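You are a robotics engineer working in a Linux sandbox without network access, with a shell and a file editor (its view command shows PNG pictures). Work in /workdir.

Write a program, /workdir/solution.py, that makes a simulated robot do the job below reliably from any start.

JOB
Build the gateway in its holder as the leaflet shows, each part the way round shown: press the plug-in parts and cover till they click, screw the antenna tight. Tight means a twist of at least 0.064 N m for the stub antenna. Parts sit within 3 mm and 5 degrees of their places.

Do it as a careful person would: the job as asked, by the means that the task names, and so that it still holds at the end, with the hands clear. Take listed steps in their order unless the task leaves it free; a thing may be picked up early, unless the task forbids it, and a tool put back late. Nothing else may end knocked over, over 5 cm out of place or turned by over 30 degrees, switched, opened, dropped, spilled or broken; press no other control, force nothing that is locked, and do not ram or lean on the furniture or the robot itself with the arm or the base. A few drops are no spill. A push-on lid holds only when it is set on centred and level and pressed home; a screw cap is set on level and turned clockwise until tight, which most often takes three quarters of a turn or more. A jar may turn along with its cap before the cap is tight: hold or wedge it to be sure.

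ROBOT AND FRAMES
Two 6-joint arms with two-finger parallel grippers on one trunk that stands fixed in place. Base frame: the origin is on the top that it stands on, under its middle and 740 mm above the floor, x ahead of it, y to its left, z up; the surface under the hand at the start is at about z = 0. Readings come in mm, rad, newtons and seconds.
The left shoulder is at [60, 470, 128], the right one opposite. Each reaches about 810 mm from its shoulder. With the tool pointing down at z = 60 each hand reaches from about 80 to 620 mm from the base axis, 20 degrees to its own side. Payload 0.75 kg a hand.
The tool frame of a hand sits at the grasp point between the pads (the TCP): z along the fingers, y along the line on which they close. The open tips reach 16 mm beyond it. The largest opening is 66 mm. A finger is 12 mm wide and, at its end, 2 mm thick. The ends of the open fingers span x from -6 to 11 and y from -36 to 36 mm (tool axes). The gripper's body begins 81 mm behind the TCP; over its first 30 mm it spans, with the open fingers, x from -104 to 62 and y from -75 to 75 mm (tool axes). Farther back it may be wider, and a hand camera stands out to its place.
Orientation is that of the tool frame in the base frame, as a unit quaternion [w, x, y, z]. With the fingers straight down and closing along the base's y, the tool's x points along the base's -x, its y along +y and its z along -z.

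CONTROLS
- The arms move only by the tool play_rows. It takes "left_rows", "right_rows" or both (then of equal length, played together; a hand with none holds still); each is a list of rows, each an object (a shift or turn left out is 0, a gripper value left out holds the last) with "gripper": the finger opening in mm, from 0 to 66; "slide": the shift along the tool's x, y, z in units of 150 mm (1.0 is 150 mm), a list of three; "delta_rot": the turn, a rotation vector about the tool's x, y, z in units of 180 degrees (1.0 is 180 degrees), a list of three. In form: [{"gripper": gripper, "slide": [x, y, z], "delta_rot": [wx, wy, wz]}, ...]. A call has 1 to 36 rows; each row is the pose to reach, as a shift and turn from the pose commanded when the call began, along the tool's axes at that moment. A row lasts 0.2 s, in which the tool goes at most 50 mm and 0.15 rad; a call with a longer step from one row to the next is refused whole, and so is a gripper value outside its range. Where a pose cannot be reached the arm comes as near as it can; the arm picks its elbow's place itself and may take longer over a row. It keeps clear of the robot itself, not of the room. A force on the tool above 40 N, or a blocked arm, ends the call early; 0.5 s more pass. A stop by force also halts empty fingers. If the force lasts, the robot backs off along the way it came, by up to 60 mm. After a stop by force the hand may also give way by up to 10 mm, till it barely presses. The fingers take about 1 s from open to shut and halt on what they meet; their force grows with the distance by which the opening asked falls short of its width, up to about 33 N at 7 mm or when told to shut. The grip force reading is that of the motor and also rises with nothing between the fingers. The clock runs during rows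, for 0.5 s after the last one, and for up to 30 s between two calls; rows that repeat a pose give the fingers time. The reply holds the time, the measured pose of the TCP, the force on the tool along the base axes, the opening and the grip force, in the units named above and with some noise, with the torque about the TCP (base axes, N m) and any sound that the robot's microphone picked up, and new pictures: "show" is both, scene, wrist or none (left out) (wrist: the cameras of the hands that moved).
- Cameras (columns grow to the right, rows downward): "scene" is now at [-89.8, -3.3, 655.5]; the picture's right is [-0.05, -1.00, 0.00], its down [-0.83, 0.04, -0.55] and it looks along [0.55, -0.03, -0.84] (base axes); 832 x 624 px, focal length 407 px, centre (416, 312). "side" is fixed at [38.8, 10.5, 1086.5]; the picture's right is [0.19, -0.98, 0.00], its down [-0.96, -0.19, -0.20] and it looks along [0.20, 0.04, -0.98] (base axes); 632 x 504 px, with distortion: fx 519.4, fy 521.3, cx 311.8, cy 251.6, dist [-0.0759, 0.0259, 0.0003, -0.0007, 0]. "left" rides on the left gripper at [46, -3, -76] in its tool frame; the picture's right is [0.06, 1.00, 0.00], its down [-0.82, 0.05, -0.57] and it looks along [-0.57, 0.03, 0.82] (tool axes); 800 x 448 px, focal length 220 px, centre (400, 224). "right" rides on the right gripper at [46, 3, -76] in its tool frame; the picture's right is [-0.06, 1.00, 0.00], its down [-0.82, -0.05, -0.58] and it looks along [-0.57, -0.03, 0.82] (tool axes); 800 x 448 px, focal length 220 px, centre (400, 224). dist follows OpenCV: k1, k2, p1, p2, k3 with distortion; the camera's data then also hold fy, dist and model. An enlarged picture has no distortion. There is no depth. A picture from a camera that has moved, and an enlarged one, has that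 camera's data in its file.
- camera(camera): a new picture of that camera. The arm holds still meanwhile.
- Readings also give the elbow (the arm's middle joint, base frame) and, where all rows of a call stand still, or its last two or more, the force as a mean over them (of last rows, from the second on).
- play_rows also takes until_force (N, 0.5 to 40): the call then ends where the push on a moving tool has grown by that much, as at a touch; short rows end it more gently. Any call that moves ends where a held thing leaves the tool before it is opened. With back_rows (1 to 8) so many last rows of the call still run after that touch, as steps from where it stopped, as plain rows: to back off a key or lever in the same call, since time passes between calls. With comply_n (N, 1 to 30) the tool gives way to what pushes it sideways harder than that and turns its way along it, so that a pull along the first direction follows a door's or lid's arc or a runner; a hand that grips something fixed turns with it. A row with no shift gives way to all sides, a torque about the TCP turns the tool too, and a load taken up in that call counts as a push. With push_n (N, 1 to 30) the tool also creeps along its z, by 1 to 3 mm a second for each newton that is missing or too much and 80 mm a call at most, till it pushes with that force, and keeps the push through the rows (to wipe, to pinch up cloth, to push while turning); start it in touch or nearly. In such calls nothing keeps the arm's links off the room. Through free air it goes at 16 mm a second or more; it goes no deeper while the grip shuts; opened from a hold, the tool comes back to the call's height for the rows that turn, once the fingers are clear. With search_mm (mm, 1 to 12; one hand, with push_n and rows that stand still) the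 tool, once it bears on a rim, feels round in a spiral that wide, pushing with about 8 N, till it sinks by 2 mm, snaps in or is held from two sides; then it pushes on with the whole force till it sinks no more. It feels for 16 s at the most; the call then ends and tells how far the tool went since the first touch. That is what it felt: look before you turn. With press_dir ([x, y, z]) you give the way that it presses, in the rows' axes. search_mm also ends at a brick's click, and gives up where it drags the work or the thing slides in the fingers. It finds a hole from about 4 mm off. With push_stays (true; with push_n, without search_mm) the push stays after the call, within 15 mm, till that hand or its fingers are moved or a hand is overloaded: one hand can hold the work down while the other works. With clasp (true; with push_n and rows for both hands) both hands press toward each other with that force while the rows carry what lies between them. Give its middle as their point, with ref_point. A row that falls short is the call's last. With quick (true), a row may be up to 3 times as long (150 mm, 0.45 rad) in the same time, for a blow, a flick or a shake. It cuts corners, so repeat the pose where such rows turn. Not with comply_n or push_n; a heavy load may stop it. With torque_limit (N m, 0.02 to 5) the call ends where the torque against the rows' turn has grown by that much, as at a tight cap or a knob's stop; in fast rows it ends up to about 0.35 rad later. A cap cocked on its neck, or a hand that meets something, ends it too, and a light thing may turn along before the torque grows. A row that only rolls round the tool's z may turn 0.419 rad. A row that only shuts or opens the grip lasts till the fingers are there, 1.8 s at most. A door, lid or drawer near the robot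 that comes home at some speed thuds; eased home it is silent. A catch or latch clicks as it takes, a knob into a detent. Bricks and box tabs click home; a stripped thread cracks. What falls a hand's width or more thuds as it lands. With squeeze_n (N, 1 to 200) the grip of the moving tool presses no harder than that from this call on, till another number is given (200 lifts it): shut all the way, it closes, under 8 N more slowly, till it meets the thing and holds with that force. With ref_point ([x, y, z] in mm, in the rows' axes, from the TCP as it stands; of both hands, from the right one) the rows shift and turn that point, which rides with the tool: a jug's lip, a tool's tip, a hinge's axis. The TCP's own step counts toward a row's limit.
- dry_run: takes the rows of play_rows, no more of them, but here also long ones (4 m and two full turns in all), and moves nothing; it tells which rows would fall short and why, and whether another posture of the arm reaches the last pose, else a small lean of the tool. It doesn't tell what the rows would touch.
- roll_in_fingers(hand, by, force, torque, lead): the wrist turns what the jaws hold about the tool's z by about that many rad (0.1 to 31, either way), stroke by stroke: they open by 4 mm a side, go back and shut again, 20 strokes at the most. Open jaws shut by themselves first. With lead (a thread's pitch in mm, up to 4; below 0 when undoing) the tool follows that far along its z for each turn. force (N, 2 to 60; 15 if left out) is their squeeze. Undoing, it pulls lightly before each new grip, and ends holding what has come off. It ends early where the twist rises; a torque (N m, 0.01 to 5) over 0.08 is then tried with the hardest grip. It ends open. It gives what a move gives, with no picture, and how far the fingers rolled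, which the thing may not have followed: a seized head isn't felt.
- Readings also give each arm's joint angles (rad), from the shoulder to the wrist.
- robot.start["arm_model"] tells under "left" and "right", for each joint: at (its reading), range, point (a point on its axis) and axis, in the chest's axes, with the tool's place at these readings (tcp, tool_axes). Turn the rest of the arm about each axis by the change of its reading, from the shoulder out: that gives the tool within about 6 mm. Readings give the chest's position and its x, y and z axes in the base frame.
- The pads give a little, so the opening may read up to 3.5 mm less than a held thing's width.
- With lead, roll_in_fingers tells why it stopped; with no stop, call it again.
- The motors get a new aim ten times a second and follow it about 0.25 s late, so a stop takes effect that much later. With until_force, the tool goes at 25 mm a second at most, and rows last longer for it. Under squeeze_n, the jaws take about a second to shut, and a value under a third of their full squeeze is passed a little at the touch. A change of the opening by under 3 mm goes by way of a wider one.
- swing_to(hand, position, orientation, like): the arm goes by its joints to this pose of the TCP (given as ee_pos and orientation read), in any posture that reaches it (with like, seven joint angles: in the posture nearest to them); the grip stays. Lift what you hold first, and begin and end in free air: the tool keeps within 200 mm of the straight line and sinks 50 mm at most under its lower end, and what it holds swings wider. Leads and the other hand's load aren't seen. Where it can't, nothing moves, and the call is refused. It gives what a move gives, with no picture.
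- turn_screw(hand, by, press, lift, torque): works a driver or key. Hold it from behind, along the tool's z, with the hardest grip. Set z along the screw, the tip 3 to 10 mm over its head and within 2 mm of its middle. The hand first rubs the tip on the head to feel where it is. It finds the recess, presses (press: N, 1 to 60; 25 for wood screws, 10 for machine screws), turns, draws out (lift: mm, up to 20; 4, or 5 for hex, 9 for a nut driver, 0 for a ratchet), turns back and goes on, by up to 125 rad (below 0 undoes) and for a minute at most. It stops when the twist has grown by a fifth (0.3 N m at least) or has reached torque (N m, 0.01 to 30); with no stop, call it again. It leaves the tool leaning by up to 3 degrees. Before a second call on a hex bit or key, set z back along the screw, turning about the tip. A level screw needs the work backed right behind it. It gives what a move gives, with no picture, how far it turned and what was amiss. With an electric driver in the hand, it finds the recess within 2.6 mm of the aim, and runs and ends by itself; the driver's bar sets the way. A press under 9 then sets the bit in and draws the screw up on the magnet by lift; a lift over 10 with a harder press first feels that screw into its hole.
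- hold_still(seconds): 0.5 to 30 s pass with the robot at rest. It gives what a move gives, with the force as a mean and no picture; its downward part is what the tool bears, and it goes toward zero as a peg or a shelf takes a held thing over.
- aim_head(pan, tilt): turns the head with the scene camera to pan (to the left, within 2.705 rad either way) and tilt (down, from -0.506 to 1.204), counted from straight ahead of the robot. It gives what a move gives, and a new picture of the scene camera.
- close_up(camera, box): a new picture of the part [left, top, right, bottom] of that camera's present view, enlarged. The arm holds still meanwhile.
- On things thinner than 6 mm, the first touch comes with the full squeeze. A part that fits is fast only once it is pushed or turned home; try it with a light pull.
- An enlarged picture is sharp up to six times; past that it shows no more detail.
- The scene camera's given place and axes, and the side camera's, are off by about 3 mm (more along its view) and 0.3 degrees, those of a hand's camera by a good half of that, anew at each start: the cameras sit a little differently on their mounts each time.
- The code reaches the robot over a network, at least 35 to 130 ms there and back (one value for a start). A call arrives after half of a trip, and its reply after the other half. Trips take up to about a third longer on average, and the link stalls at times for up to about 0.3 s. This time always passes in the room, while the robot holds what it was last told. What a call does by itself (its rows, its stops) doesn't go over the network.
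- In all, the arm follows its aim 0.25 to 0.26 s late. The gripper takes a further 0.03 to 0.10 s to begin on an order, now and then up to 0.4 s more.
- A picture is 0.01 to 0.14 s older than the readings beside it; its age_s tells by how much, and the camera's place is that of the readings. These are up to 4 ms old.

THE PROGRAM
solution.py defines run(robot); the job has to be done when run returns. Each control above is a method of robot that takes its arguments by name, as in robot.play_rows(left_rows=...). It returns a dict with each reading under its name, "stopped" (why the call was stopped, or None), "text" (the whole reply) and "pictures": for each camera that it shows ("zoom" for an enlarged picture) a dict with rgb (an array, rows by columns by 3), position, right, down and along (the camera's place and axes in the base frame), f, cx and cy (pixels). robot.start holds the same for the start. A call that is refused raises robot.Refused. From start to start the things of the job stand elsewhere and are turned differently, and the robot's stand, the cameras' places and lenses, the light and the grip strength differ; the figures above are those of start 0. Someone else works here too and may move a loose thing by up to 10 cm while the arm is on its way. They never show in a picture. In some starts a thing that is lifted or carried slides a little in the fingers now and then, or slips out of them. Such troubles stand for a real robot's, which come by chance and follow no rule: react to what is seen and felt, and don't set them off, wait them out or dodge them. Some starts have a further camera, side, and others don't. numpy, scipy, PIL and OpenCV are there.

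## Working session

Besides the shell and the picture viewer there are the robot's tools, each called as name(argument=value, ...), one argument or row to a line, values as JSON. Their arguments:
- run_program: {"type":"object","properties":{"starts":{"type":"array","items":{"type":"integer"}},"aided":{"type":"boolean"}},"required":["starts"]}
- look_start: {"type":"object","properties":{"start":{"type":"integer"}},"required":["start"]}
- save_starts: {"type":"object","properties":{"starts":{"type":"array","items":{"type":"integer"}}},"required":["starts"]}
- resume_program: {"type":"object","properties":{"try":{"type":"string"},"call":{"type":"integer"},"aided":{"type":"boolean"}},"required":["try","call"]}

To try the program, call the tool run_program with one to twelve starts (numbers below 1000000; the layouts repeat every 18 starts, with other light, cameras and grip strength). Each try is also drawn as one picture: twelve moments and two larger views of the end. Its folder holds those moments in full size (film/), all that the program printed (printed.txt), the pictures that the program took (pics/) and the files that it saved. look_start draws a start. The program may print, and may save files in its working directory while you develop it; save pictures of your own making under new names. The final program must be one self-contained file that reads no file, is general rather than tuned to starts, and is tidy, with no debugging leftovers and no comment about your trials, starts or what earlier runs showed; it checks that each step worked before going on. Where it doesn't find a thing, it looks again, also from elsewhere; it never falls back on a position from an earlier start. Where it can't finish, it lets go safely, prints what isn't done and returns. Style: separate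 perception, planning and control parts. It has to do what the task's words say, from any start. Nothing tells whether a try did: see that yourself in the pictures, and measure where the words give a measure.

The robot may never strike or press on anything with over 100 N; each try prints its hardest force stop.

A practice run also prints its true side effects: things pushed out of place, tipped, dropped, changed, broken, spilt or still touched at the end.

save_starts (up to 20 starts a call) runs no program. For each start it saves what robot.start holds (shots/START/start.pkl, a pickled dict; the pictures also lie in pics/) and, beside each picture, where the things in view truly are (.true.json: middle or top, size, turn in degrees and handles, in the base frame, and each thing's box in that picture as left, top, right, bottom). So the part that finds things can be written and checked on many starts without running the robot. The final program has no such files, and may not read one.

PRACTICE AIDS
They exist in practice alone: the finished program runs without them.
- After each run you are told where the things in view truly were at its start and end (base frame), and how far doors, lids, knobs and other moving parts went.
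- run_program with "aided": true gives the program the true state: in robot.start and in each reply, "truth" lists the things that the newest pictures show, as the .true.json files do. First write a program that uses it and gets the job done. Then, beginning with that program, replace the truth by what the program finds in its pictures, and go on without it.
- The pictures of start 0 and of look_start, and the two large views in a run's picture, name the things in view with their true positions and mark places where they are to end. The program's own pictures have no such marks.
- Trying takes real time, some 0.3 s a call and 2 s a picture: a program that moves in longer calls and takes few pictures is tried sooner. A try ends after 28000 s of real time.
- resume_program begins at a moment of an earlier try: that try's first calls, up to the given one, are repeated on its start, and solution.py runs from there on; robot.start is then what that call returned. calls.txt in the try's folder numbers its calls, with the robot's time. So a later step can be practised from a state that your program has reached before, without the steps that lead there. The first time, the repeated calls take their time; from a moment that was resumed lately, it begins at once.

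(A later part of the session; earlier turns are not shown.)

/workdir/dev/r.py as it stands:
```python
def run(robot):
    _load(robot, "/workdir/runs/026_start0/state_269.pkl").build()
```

View /workdir/view/a.png

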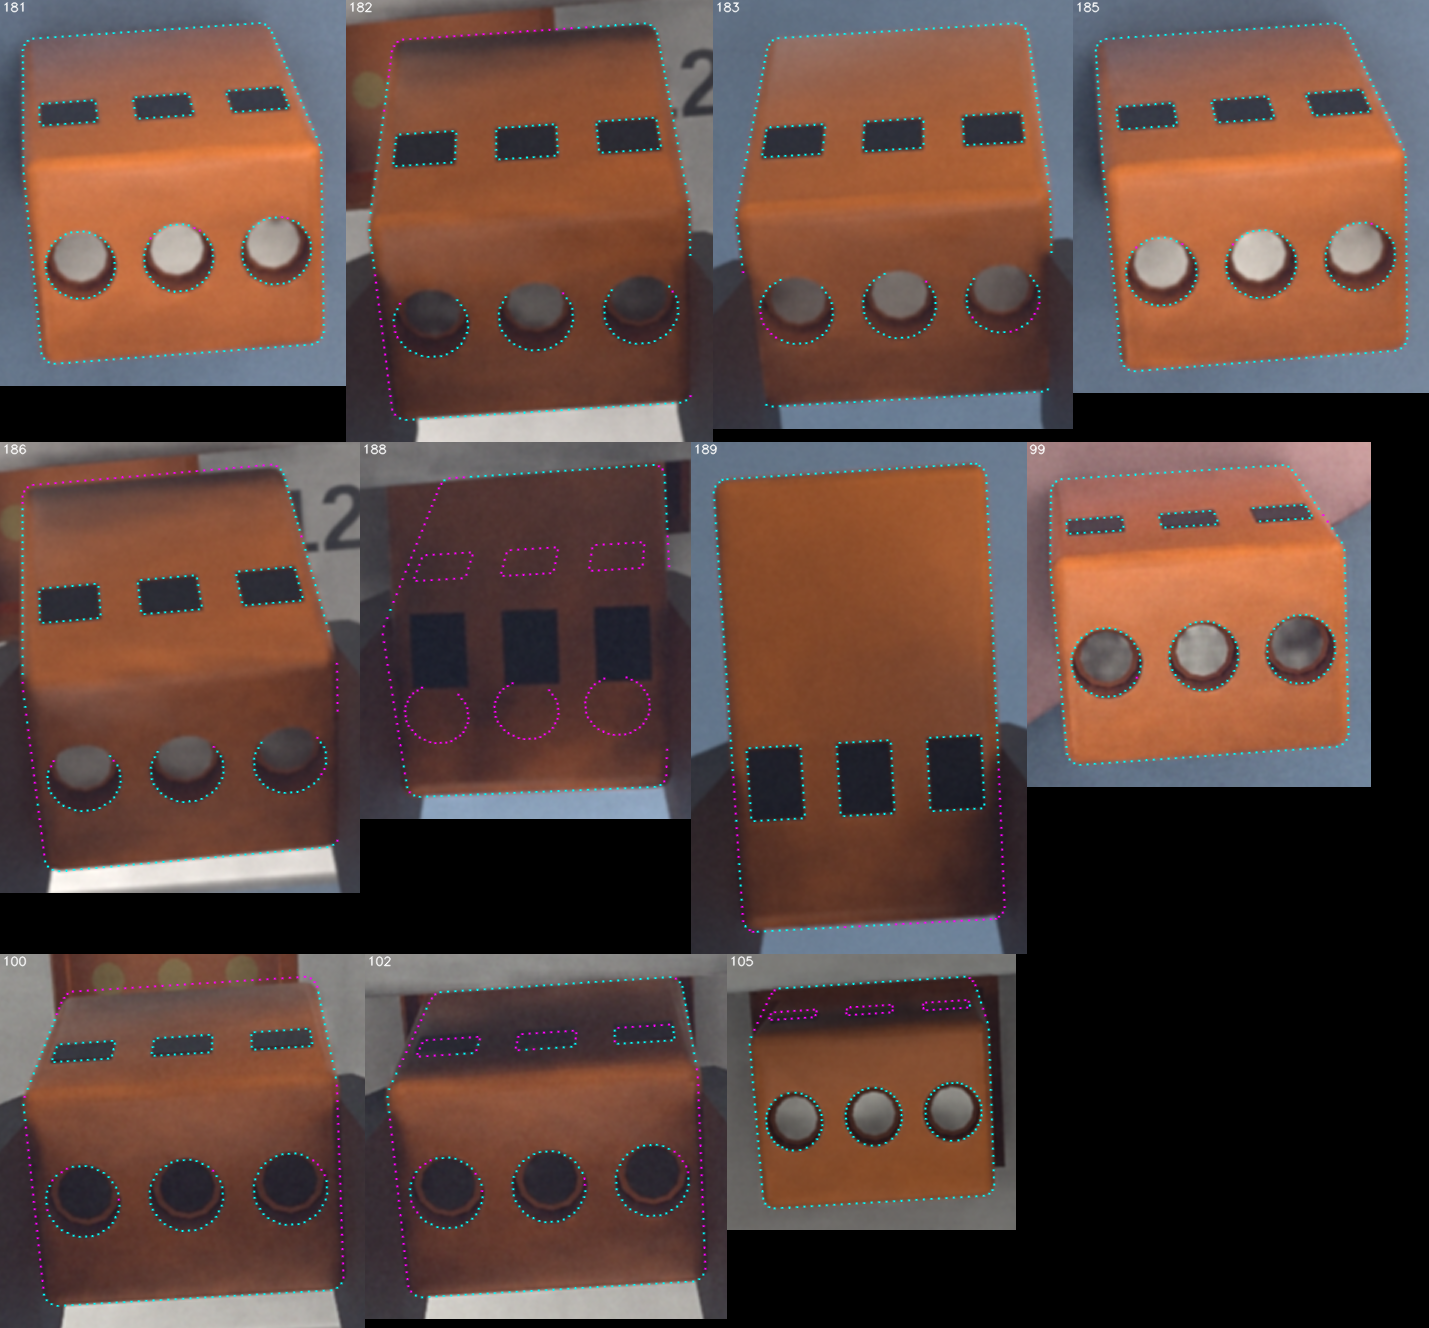

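```bash
cd /workdir; ls; ls src dev runs; wc -l src/*.py; cat dev/mk.sh dev/res.sh
```

```text
__pycache__
dev
pics
runs
shots
solution.py
src
start0
view
dev:
a1.py
a2.py
a3.py
b1.py
b2.py
board.pkl
board2.pkl
board3.pkl
dl.py
e1.py
e2.py
e3.py
e4.py
e5.py
e6.py
explib.py
f1.py
f2.py
f3.py
f4.py
f5.py
f6.py
f7.py
f8.py
g1.py
holder.pkl
id.pkl
k1.py
k2.py
k3.py
lib.py
mk.sh
p1.py
plot.py
pm.py
probe.py
r.py
res.sh
rp.py
sheet.py
t1.py
t10.py
t11.py
t12.py
t13.py
t2.py
t3.py
t4.py
t5.py
t6.py
t7.py
t8.py
t9.py
x1.py
x2.py
x3.py
x4.py
x5.py
x6.py
x7.py
x8.py

runs:
002_start7
003_start0
004_start0
004_start7
005_start0
006_start0
006_start11
007_start9
008_start0
009_start0
010_start0
011_start0
011_start1
011_start2
011_start3
011_start4
011_start5
011_start6
011_start7
011_start8
012_start0
013_start0
014_start0
015_start0
016_start0
017_start0
018_start0
019_start0
020_start0
021_start0
022_start0
023_start0
024_start0
025_start0
026_start0
027_start0
028_start0
029_start0
030_start0
031_start1
031_start2
031_start3
032_start0

src:
a_geometry.py
b_model.py
c_parts.py
d_fit.py
e_find.py
f_eyes.py
g_plan.py
h_arm.py
i_job.py
   82 src/a_geometry.py
   92 src/b_model.py
  289 src/c_parts.py
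  224 src/d_fit.py
  209 src/e_find.py
  162 src/f_eyes.py
  300 src/g_plan.py
  219 src/h_arm.py
  344 src/i_job.py
 1921 total
#!/bin/sh
cd /workdir; cat src/*.py > solution.py; for f in "$@"; do cat dev/$f.py >> solution.py; done; python3 -m py_compile solution.py && echo built
#!/bin/sh
# res.sh RUN CALL : builds a solution that resumes from a saved state
cd /workdir; d=$(ls -d runs/$1_*); printf 'def run(robot):\n    _load(robot, "/workdir/%s/state_%03d.pkl").build()\n' $d $2 > dev/r.py; dev/mk.sh probe r $3
```

```bash
cd /workdir; cat src/a_geometry.py src/b_model.py src/c_parts.py
```

```text
"""Builds the gateway shown on the leaflet with a two-armed robot.

Parts of this file: geometry, shape models, perception, planning, control, and the job itself.
Lengths are in mm. A pose is a 4 x 4 matrix.
"""
import functools
import itertools
import math

import cv2
import numpy as np
from scipy.spatial.transform import Rotation

# ======================================================================================
# Geometry
# ======================================================================================

UP = np.array([0.0, 0.0, 1.0])


def turn(vector):
    """Rotation matrix of a rotation vector (rad)."""
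    return cv2.Rodrigues(np.asarray(vector, float).reshape(3, 1))[0]


def turn_vector(matrix):
    return Rotation.from_matrix(matrix[:3, :3]).as_rotvec()


def pose(rotation=None, position=(0, 0, 0)):
    result = np.eye(4)
    if rotation is not None:
        result[:3, :3] = rotation[:3, :3]
    result[:3, 3] = position
    return result


def shift(x=0.0, y=0.0, z=0.0):
    return pose(None, (x, y, z))


def about(axis, degrees):
    return pose(turn(np.eye(3)["xyz".index(axis)] * math.radians(degrees)))


def inverse(p):
    return pose(p[:3, :3].T, -p[:3, :3].T @ p[:3, 3])


def apply(p, points):
    return np.asarray(points, float) @ p[:3, :3].T + p[:3, 3]


def difference(a, b):
    """Shift and turn, along the common frame's axes, that lead from pose b to pose a."""
    return np.r_[a[:3, 3] - b[:3, 3], turn_vector(a[:3, :3] @ b[:3, :3].T)]


def nudged(p, step):
    """Pose p after a shift and a turn about its own origin, along the common frame's axes."""
    return pose(turn(step[3:]) @ p[:3, :3], p[:3, 3] + step[:3])


def apart(a, b):
    """Distance (mm) and angle (degrees) between two poses."""
    step = difference(a, b)
    return float(np.linalg.norm(step[:3])), math.degrees(np.linalg.norm(step[3:]))


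def heading(vector):
    return math.degrees(math.atan2(vector[1], vector[0]))


def lean(vector):
    """Angle in degrees between a unit vector and the vertical."""
    return math.degrees(math.acos(np.clip(vector[2], -1, 1)))


def unit(vectors):
    return vectors / np.maximum(np.linalg.norm(vectors, axis=-1, keepdims=True), 1e-9)


# ======================================================================================
# Shape models
# ======================================================================================


def rectangle(x, y, length, width, corner=0.0):
    a, b = length / 2, width / 2
    points = [(a, -b), (a, b), (-a, b), (-a, -b)]
    if corner:
        c = corner
        points = [(a, c - b), (a, b - c), (a - c, b), (c - a, b), (-a, b - c), (-a, c - b), (c - a, -b), (a - c, -b)]
    return np.array(points) + (x, y)


def circle(x, y, diameter, sides=12):
    angles = (np.arange(sides) + 0.5) * 2 * math.pi / sides
    radius = diameter / (1 + math.cos(math.pi / sides))
    return np.c_[np.cos(angles), np.sin(angles)] * radius + (x, y)


class Solid:
    """A convex body made of stacked rings of corners, each running counter-clockwise.

    trust weighs its edges in a fit; creases tells whether the edges inside its outline show.
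    """

    def __init__(self, rings, colour, trust=1.0, creases=True):
        self.rings, self.colour, self.trust, self.creases = rings, colour, trust, creases
        following = np.roll(rings, -1, axis=1)
        sides = unit(np.cross(following[:-1] - rings[:-1], rings[1:] - rings[:-1])).reshape(-1, 3)
        top = unit(np.cross(rings[0, 1] - rings[0, 0], rings[0, 2] - rings[0, 1]))
        self.normals = np.vstack([sides, top, -top])
        anchors = np.vstack([rings[:-1].reshape(-1, 3), rings[-1, 0], rings[0, 0]])
        self.offsets = np.sum(self.normals * anchors, axis=1)
        self.corners = rings.reshape(-1, 3)
        self.flat = np.linalg.norm(rings[-1, 0] - rings[0, 0]) < 0.1
        if self.flat:
            self.edges = np.stack([rings[-1], following[-1]], axis=1)
        else:
            self.edges = np.concatenate([np.stack([rings, following], axis=2).reshape(-1, 2, 3),
                                         np.stack([rings[:-1], rings[1:]], axis=2).reshape(-1, 2, 3)])


class Model:
    """A thing as a set of coloured solids."""

    def __init__(self):
        self.solids = []

    def stack(self, levels, colour, place=np.eye(4), **options):
        rings = np.array([np.c_[outline, np.full(len(outline), z)] for outline, z in levels])
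        self.solids.append(Solid(apply(place, rings), colour, **options))

    def prism(self, outline, bottom, top, colour, **options):
        self.stack([(outline, bottom), (outline, top)], colour, **options)

    def block(self, x, y, length, width, bottom, top, colour, bevel=0.0, **options):
        if not bevel:
            self.prism(rectangle(x, y, length, width), bottom, top, colour, **options)
            return
        outer = rectangle(x, y, length, width, bevel)
        inner = rectangle(x, y, length - 2 * bevel, width - 2 * bevel, bevel / 3)
        self.stack([(inner, bottom), (outer, bottom + bevel), (outer, top - bevel), (inner, top)], colour, **options)

    def mark(self, outline, z, colour, layer=1, **options):
        self.prism(outline, z, z + 0.01 * layer, colour, **options)

    def rim(self, x, y, length, width, wall, bottom, top, colour, chamfer=0.0, **options):
        """Four walls round an opening of the given length and width, chamfered on the inside."""
        levels = [(wall, bottom), (wall, top)]
        if chamfer:
            levels = [(wall, bottom), (wall, top - chamfer), (wall - chamfer, top)]
        for side in (-1, 1):
            self.stack([(rectangle(x + side * (length / 2 + wall - thick / 2), y, thick, width + 2 * wall), z)
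                        for thick, z in levels], colour, **options)
            self.stack([(rectangle(x, y + side * (width / 2 + wall - thick / 2), length + 2 * wall, thick), z)
                        for thick, z in levels], colour, **options)

    def add(self, other, place, trust=1.0):
        self.solids += [Solid(apply(place, s.rings), s.colour, s.trust * trust, s.creases) for s in other.solids]

    @property
    def corners(self):
        return np.vstack([solid.corners for solid in self.solids])

    def skin(self, spacing):
        """Points spread over the model's edges."""
        ends = np.concatenate([solid.edges for solid in self.solids if not solid.flat])
        points = np.vstack([np.linspace(a, b, int(np.linalg.norm(b - a) / spacing) + 2) for a, b in ends])
        return points[np.unique(np.round(points / spacing * 2), axis=0, return_index=True)[1]]


# ======================================================================================
# The kit and the robot's own shape. A part's origin is the middle of its underside.
# ======================================================================================

TABLE, MAT = (105, 126, 148), (190, 148, 148)
BLACK, CHARCOAL, SLATE, GREY, LIGHT = (42, 44, 50), (68, 68, 72), (94, 96, 98), (143, 142, 138), (192, 191, 187)
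WHITE, GOLD, COPPER, RED = (229, 226, 217), (225, 195, 115), (215, 145, 85), (190, 76, 71)
YELLOW, ORANGE, PURPLE = (231, 191, 63), (220, 125, 64), (119, 87, 163)
GREEN, BLUE, PALE_GREEN = (90, 158, 95), (95, 143, 210), (104, 183, 116)

ON_FRONT, ALONG_X = about("x", 90), about("y", 90)
LEDGE, BOARD_LEVEL, PCB = 15.0, 17.0, 3.0
RADIO_AT, INPUT_AT, RELAYS_AT, CELL_AT = (-47, -3.5), (47, -3.5), ((-8, 29), (28, 29)), (-45, 29)
SIGNAL_AT, POWER_AT, POST_AT = (-40, -31), (30, -31), (61, 32)
FINGERTIP = np.array([3.3, 0.0, 16.0])


def holder_model():
    """The holder with the housing in it."""
    m = Model()
    m.block(0, 0, 206, 130, 0, 8, GREY, bevel=0.7, creases=False)
    for a, b in itertools.product((-1, 1), repeat=2):
        m.block(a * 84.45, b * 39.45, 7.7, 27.7, 8, 13.4, WHITE, bevel=0.5, creases=False)
        m.block(a * 69.9, b * 49.5, 19.4, 7.7, 8, 13.4, WHITE, bevel=0.5, creases=False)
        m.prism(circle(a * 96.7, b * 57.8, 8.5), 8, 8.6, (105, 105, 102), creases=False, trust=0.4)
    m.block(0, 0, 160, 90, 8, 11, SLATE, creases=False)
    m.rim(0, 0, 148.4, 78.5, 5.8, 11, LEDGE, SLATE)
    m.rim(0, 0, 148.4, 78.5, 2.2, LEDGE, 19.4, SLATE)
    m.block(0, -46.1, 15.7, 2, 8, 11.7, RED, creases=False)
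    for x, y in ((-68, 33), (66, -32), (68, 33), (-66, -32)):
        m.prism(circle(x, y, 7.2), 11, BOARD_LEVEL, SLATE)
    for x, y in ((-68, 33), (66, -32)):
        m.stack([(circle(x, y, 3.7), BOARD_LEVEL), (circle(x, y, 3.7), 19), (circle(x, y, 1.5), 24)], GREY,
                creases=False)
    return m


def board_model():
    m, floor = Model(), PCB + 0.1
    m.block(0.1, 0, 146, 76.2, 0, PCB, (72, 125, 90), trust=0.5, creases=False)
    for (x, y), pad in ((RADIO_AT, PALE_GREEN), (INPUT_AT, BLUE)):
        m.rim(x, y, 46.1, 32.1, 2.0, PCB, 5.3, BLACK, chamfer=1.3)
        m.mark(rectangle(x, y, 46.1, 32.1), floor, pad, trust=0)
        m.mark(rectangle(x + 19.65, y, 5.3, 19.35), floor, WHITE, 2)
        for i, side in itertools.product(range(6), (-1, 1)):
            m.mark(circle(x + (i - 2.5) * 5.71, y + side * 8, 2.45, 8), floor, GOLD, 2)
    for x, y in RELAYS_AT:
        m.rim(x, y, 20.1, 13.1, 2.0, PCB, 5.3, BLACK, chamfer=1.1)
        m.mark(rectangle(x, y, 20.1, 13.1), floor, CHARCOAL, trust=0)
        for a, b in itertools.product((-1, 1), repeat=2):
            m.mark(circle(x + a * 6, y + b * 2.87, 2.45, 8), floor, GOLD, 2)
    x, y = CELL_AT
    m.rim(x, y, 25.1, 14.5, 2.1, PCB, 5.5, BLACK, chamfer=1.1)
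    m.mark(rectangle(x, y, 25.1, 14.5), floor, CHARCOAL, trust=0)
    m.mark(rectangle(x + 8.5, y, 8.1, 14.2), floor, RED, 2)
    for a, b in itertools.product((-1, 1), repeat=2):
        m.block(x + a * 9.5, y + b * 8, 3.6, 0.8, 5.5, 12.4, None, trust=0)
    for (x, y), ways, colour in ((SIGNAL_AT, 4, GREEN), (POWER_AT, 3, ORANGE)):
        m.rim(x, y, 5.1 * ways + 0.6, 11.6, 1.65, PCB, 8.65, colour, chamfer=1.4)
        m.mark(rectangle(x, y, 5.1 * ways + 0.6, 11.6), floor, colour, trust=0)
        for i in range(ways):
            m.mark(circle(x + (i - (ways - 1) / 2) * 5.08, y, 2.45, 8), floor, (185, 160, 85), 2)
    m.block(0, -3, 22.1, 27.9, PCB, 21.5, (62, 62, 66), bevel=0.85, creases=False)
    for x, y in ((-67.6, 32.9), (65.8, -31.8)):
        m.mark(circle(x, y, 4.1), PCB, None, trust=0.5)
    m.stack([(circle(*POST_AT, diameter), z) for diameter, z in ((5.9, PCB), (5.9, 29), (3, 32))], (150, 125, 50),
            creases=False, trust=0.3)
    return m


def module_model(circuit, label):
    m = Model()
    m.block(0, 0, 46, 32, 0, 7.15, BLACK, bevel=0.85, creases=False)
    m.mark(rectangle(0, 0, 43, 29), 7.15, circuit, trust=0.3)
    m.block(-7.8, 0, 24.9, 22.45, 7.15, 14.2, (115, 125, 140), creases=False, trust=0.1)
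    m.mark(rectangle(-7.8, 0, 24.9, 22.45), 14.2, (170, 172, 178), trust=0.3)
    m.mark(rectangle(-7.8, 0, 23.6, 21.1), 14.2, label, 2)
    m.block(17.4, 0, 7.7, 20.25, 7.15, 14.2, LIGHT, creases=False, trust=0.1)
    m.mark(rectangle(17.4, 0, 7.7, 20.25), 14.2, LIGHT)
    m.mark(rectangle(17.4, 0, 5.57, 18.1), 14.2, (48, 48, 50), 2)
    return m


def relay_model():
    m = Model()
    m.block(0, 0, 20, 12.9, 0, 16, YELLOW, bevel=0.4)
    for side in (-1, 1):
        m.mark(rectangle(side * 7.1, 0, 2, 8.15), 16, (48, 44, 42))
    return m


def cell_model():
    m = Model()
    m.prism(circle(-7.25, 0, 14.5, 24), -12.5, 5.35, PURPLE, place=ALONG_X)
    m.prism(circle(-7.25, 0, 14.5, 24), 5.35, 11.35, RED, place=ALONG_X)
    return m


def cover_model():
    m = Model()
    m.block(0, 0, 160, 45, 0, 38, LIGHT)
    m.block(0, -33.75, 160, 22.5, 0, 12.7, LIGHT)
    m.block(0, 33.75, 160, 22.5, 0, 23.85, LIGHT)
    m.mark(rectangle(0, 0, 144.8, 30), 38, (55, 60, 72))
    m.mark(rectangle(*SIGNAL_AT, 22.6, 13.2), 12.7, (55, 65, 75))
    m.mark(rectangle(*POWER_AT, 17.5, 13.2), 12.7, (55, 65, 75))
    m.mark(circle(*POST_AT, 8.7), 23.85, (45, 45, 52))
    return m


def cover_screen():
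    """The cover without its clear window."""
    m = Model()
    m.rim(0, 0, 144.8, 30, 7.6, 36, 38, None)
    m.rim(0, 0, 156, 41, 2, 0, 36, None)
    m.block(0, -33.75, 160, 22.5, 0, 12.7, None)
    m.block(0, 33.75, 160, 22.5, 0, 23.85, None)
    return m


def terminal_model(ways, colour):
    m = Model()
    m.block(0, 0, 5.08 * ways - 0.2, 10.9, 0, 24.9, colour, bevel=0.45)
    for i in range(ways):
        x = (i - (ways - 1) / 2) * 5.08
        m.mark(circle(x, 0, 3.6), 24.9, None)
        for face in (ON_FRONT, about("z", 180) @ ON_FRONT):
            m.mark(rectangle(x, 16.6, 3.05, 4.05), 5.45, BLACK, place=face)
    return m


def antenna_model():
    m = Model()
    m.prism(circle(0, 0, 12.1, 20), 0, 11, COPPER, creases=False)
    profile = ((12.2, 11), (12.2, 50), (11.6, 54), (10.6, 56.5), (9, 57.6), (6, 58))
    m.stack([(circle(0, 0, diameter, 20), z) for diameter, z in profile], (62, 60, 68), creases=False)
    return m


def leaflet_model():
    m = Model()
    m.stack([(rectangle(0, -95.5, 420, 2), 0), (rectangle(0, 38, 420, 2), 265)], WHITE, creases=False)
    return m


def leaflet_bulk():
    m = Model()
    m.stack([(rectangle(0, -10, 425, 213), 0), (rectangle(0, 28, 425, 22), 265)], None)
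    return m


def finger_model(gap):
    """Both fingers in the tool's frame."""
    m, colour = Model(), (40, 41, 48)
    knuckle = np.array([(19.2, -38.8), (-20.7, -38.8), (-26.8, -55.8), (18.7, -59), (25.6, -54.8), (27.1, -50.8),
                        (26.1, -46.3)])
    for side in (-1, 1):
        def section(back, front, inner, outer):
            return rectangle((back + front) / 2, side * (gap + inner + outer) / 2, front - back, outer - inner)

        m.stack([(section(-20.7, 19.2, 5.8, 25.1), -38.8), (section(-1.5, 8.4, -0.15, 1.4), 15.9)], colour,
                creases=False)
        near, far = sorted((-side * (gap / 2 + 6.5), -side * (gap / 2 + 25.2)))
        m.prism(knuckle, near, far, colour, trust=0, place=ON_FRONT)
        m.prism(section(-22.3, 18.7, 8, 25.2), -97, -58, colour, trust=0)
    return m


def gripper_model():
    """The gripper's rail, its two cameras and the wrist, in the tool's frame."""
    m = Model()
    m.block(-4, 0, 66, 150, -133, -83, None)
    m.prism(np.array([(-34, -110), (-105, -93), (-116, -117), (-73, -139), (-34, -134)]), -24, 24, None, place=ON_FRONT)
    m.block(42, 0, 42, 30, -96, -73, None)
    m.block(0, 0, 70, 70, -240, -133, None)
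    return m


def stand_model(shoulders, head):
    """The mast that leans back to the head, and the feet of the arms."""
    m = Model()
    m.prism(circle(0, 0, 105), 0, 10, BLACK)
    m.stack([(circle(0, 0, 64), 0), (circle(head[0] - 45, head[1], 44), head[2] - 60)], BLACK)
    for x, y, z in shoulders:
        m.prism(circle(x, y, 225, 8), 0, 22, BLACK)
        m.prism(circle(x, y, 150), 22, z + 30, BLACK)
    return m


class Kind:
    """What is known of one sort of thing.

    areas: how many square mm of which colours a view from above shows of it.
    rests: the turns in which it may lie, the usual one first. period: the turn after which it looks the same.
    axis: the number of the axis about which it is round, if any.
    holds: where the fingertips go, along which of its axes they close, its width there, and the most that they
    may be open beyond that width.
    entry: the height above its seat at which it meets its guides. force: the hardest push to seat it (N).
    """

    def __init__(self, name, model, areas, rests=(), period=360, axis=None, holds=(), entry=0.0, force=0.0,
                 bulk=None, screen=None):
        self.name, self.model, self.areas, self.period, self.axis = name, model, areas, period, axis
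        self.rests = [np.eye(4)] + list(rests)
        self.holds, self.entry, self.force = holds, entry, force
        self.bulk, self.screen = bulk or model, screen or model
        self.corners = model.corners
        low, high = self.corners.min(0), self.corners.max(0)
        self.middle, self.size = (low + high) / 2, high - low
        self.span = float(np.linalg.norm(self.size))
        self.small, self.clicks = self.span < 80, force > 0

    def resting(self, rest, yaw, position):
        """Its pose with the middle over a position and the lowest corner at that position's height."""
        turned = about("z", yaw) @ rest
        middle = apply(turned, self.middle)
        return shift(*(position - np.r_[middle[:2], apply(turned, self.corners)[:, 2].min()])) @ turned

    def skin(self):
        return self.model.skin(self.span / 16)

    def turned(self, axis, degrees):
        """A turn about one of its axes through its middle."""
        return shift(*self.middle) @ about(axis, degrees) @ shift(*-self.middle)

    def tidied(self, place):
        """The same pose, with a round thing rolled so that its z (or else its x) points as far up as it can."""
        if self.axis is None:
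            return place
        raised = 2 if self.axis == 0 else 0
        rolls = [place @ self.turned("xyz"[self.axis], degrees) for degrees in range(0, 360, 2)]
        return max(rolls, key=lambda rolled: rolled[2, raised]) if abs(place[2, self.axis]) < 0.8 else place

    def lowest(self, place):
        return float(apply(place, self.corners)[:, 2].min())


TOPPLED = (about("x", 90), about("y", 90), about("x", 180))
MODULE_HOLDS = [((-4, 0, 8), "y", 22.5, 6), ((0, 0, 4.5), "y", 32, 16)]
LEAFLET = Kind("leaflet", leaflet_model(), {LIGHT: 60000}, bulk=leaflet_bulk())
HOLDER = Kind("holder", holder_model(), {LIGHT: 9000, SLATE: 9000})
BOARD = Kind("main board", board_model(), {GREEN: 3500, BLUE: 700},
             holds=[((0, -3, 10), "y", 28, 16), ((0, -3, 10), "x", 22, 16)], entry=7)
INPUT = Kind("input module", module_model((44, 63, 101), BLUE), {BLUE: 400}, TOPPLED,
             holds=MODULE_HOLDS, entry=2.4, force=22)
RADIO = Kind("radio module", module_model((44, 80, 61), PALE_GREEN), {GREEN: 600}, TOPPLED,
             holds=MODULE_HOLDS, entry=2.4, force=22)
RELAY = Kind("relay", relay_model(), {YELLOW: 300}, TOPPLED, period=180,
             holds=[((0, 0, 7), "x", 20, 16), ((0, 0, 7), "y", 13, 16)], entry=2.4, force=22)
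CELL = Kind("backup cell", cell_model(), {PURPLE: 200}, (about("y", 90), about("y", -90)), axis=0,
            holds=[((0, 0, 5.5), "y", 14.5, 16)], entry=9.5, force=22)
COVER = Kind("cover", cover_model(), {LIGHT: 9000, BLACK: 2000},
             holds=[((0, 0, 27.5), "y", 45, 16)], entry=8.5, force=30, screen=cover_screen())
SIGNAL = Kind("signal terminal", terminal_model(4, GREEN), {GREEN: 350}, TOPPLED, period=180,
              holds=[((0, 0, 16), "x", 20.2, 16), ((0, 0, 16), "y", 11, 16)], entry=8, force=22)
POWER = Kind("power terminal", terminal_model(3, ORANGE), {ORANGE: 250}, TOPPLED, period=180,
             holds=[((0, 0, 16), "x", 15.1, 16), ((0, 0, 16), "y", 11, 16)], entry=8, force=22)
ANTENNA = Kind("stub antenna", antenna_model(), {BLACK: 450}, (about("y", 90),), axis=2,
               holds=[((0, 0, 32), "y", 12, 16)], entry=9.5)


def on_board(spot, z=PCB):
    return shift(*spot, BOARD_LEVEL + z)


# The leaflet's steps in their order, each with the part's seat in the holder's frame.
STEPS = [(BOARD, shift(z=BOARD_LEVEL)), (INPUT, on_board(INPUT_AT)), (RADIO, on_board(RADIO_AT)),
         (RELAY, on_board(RELAYS_AT[0])), (RELAY, on_board(RELAYS_AT[1])), (CELL, on_board(CELL_AT)),
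         (COVER, shift(z=LEDGE + 0.9)), (SIGNAL, on_board(SIGNAL_AT)), (POWER, on_board(POWER_AT)),
         (ANTENNA, on_board(POST_AT, 23.5))]
ANTENNA_TORQUE = 0.064


class Thing:
    """One thing of the job, its seat, and where it was last seen (None while it is lost)."""

    def __init__(self, kind, seat=None):
        self.kind, self.seat, self.pose, self.fitted = kind, seat, None, False
        self.lost_at, self.not_at = None, []

    @property
    def middle(self):
        return apply(self.pose, self.kind.middle)

    def lose(self):
        self.lost_at, self.pose = self.lost_at if self.pose is None else self.middle, None
```

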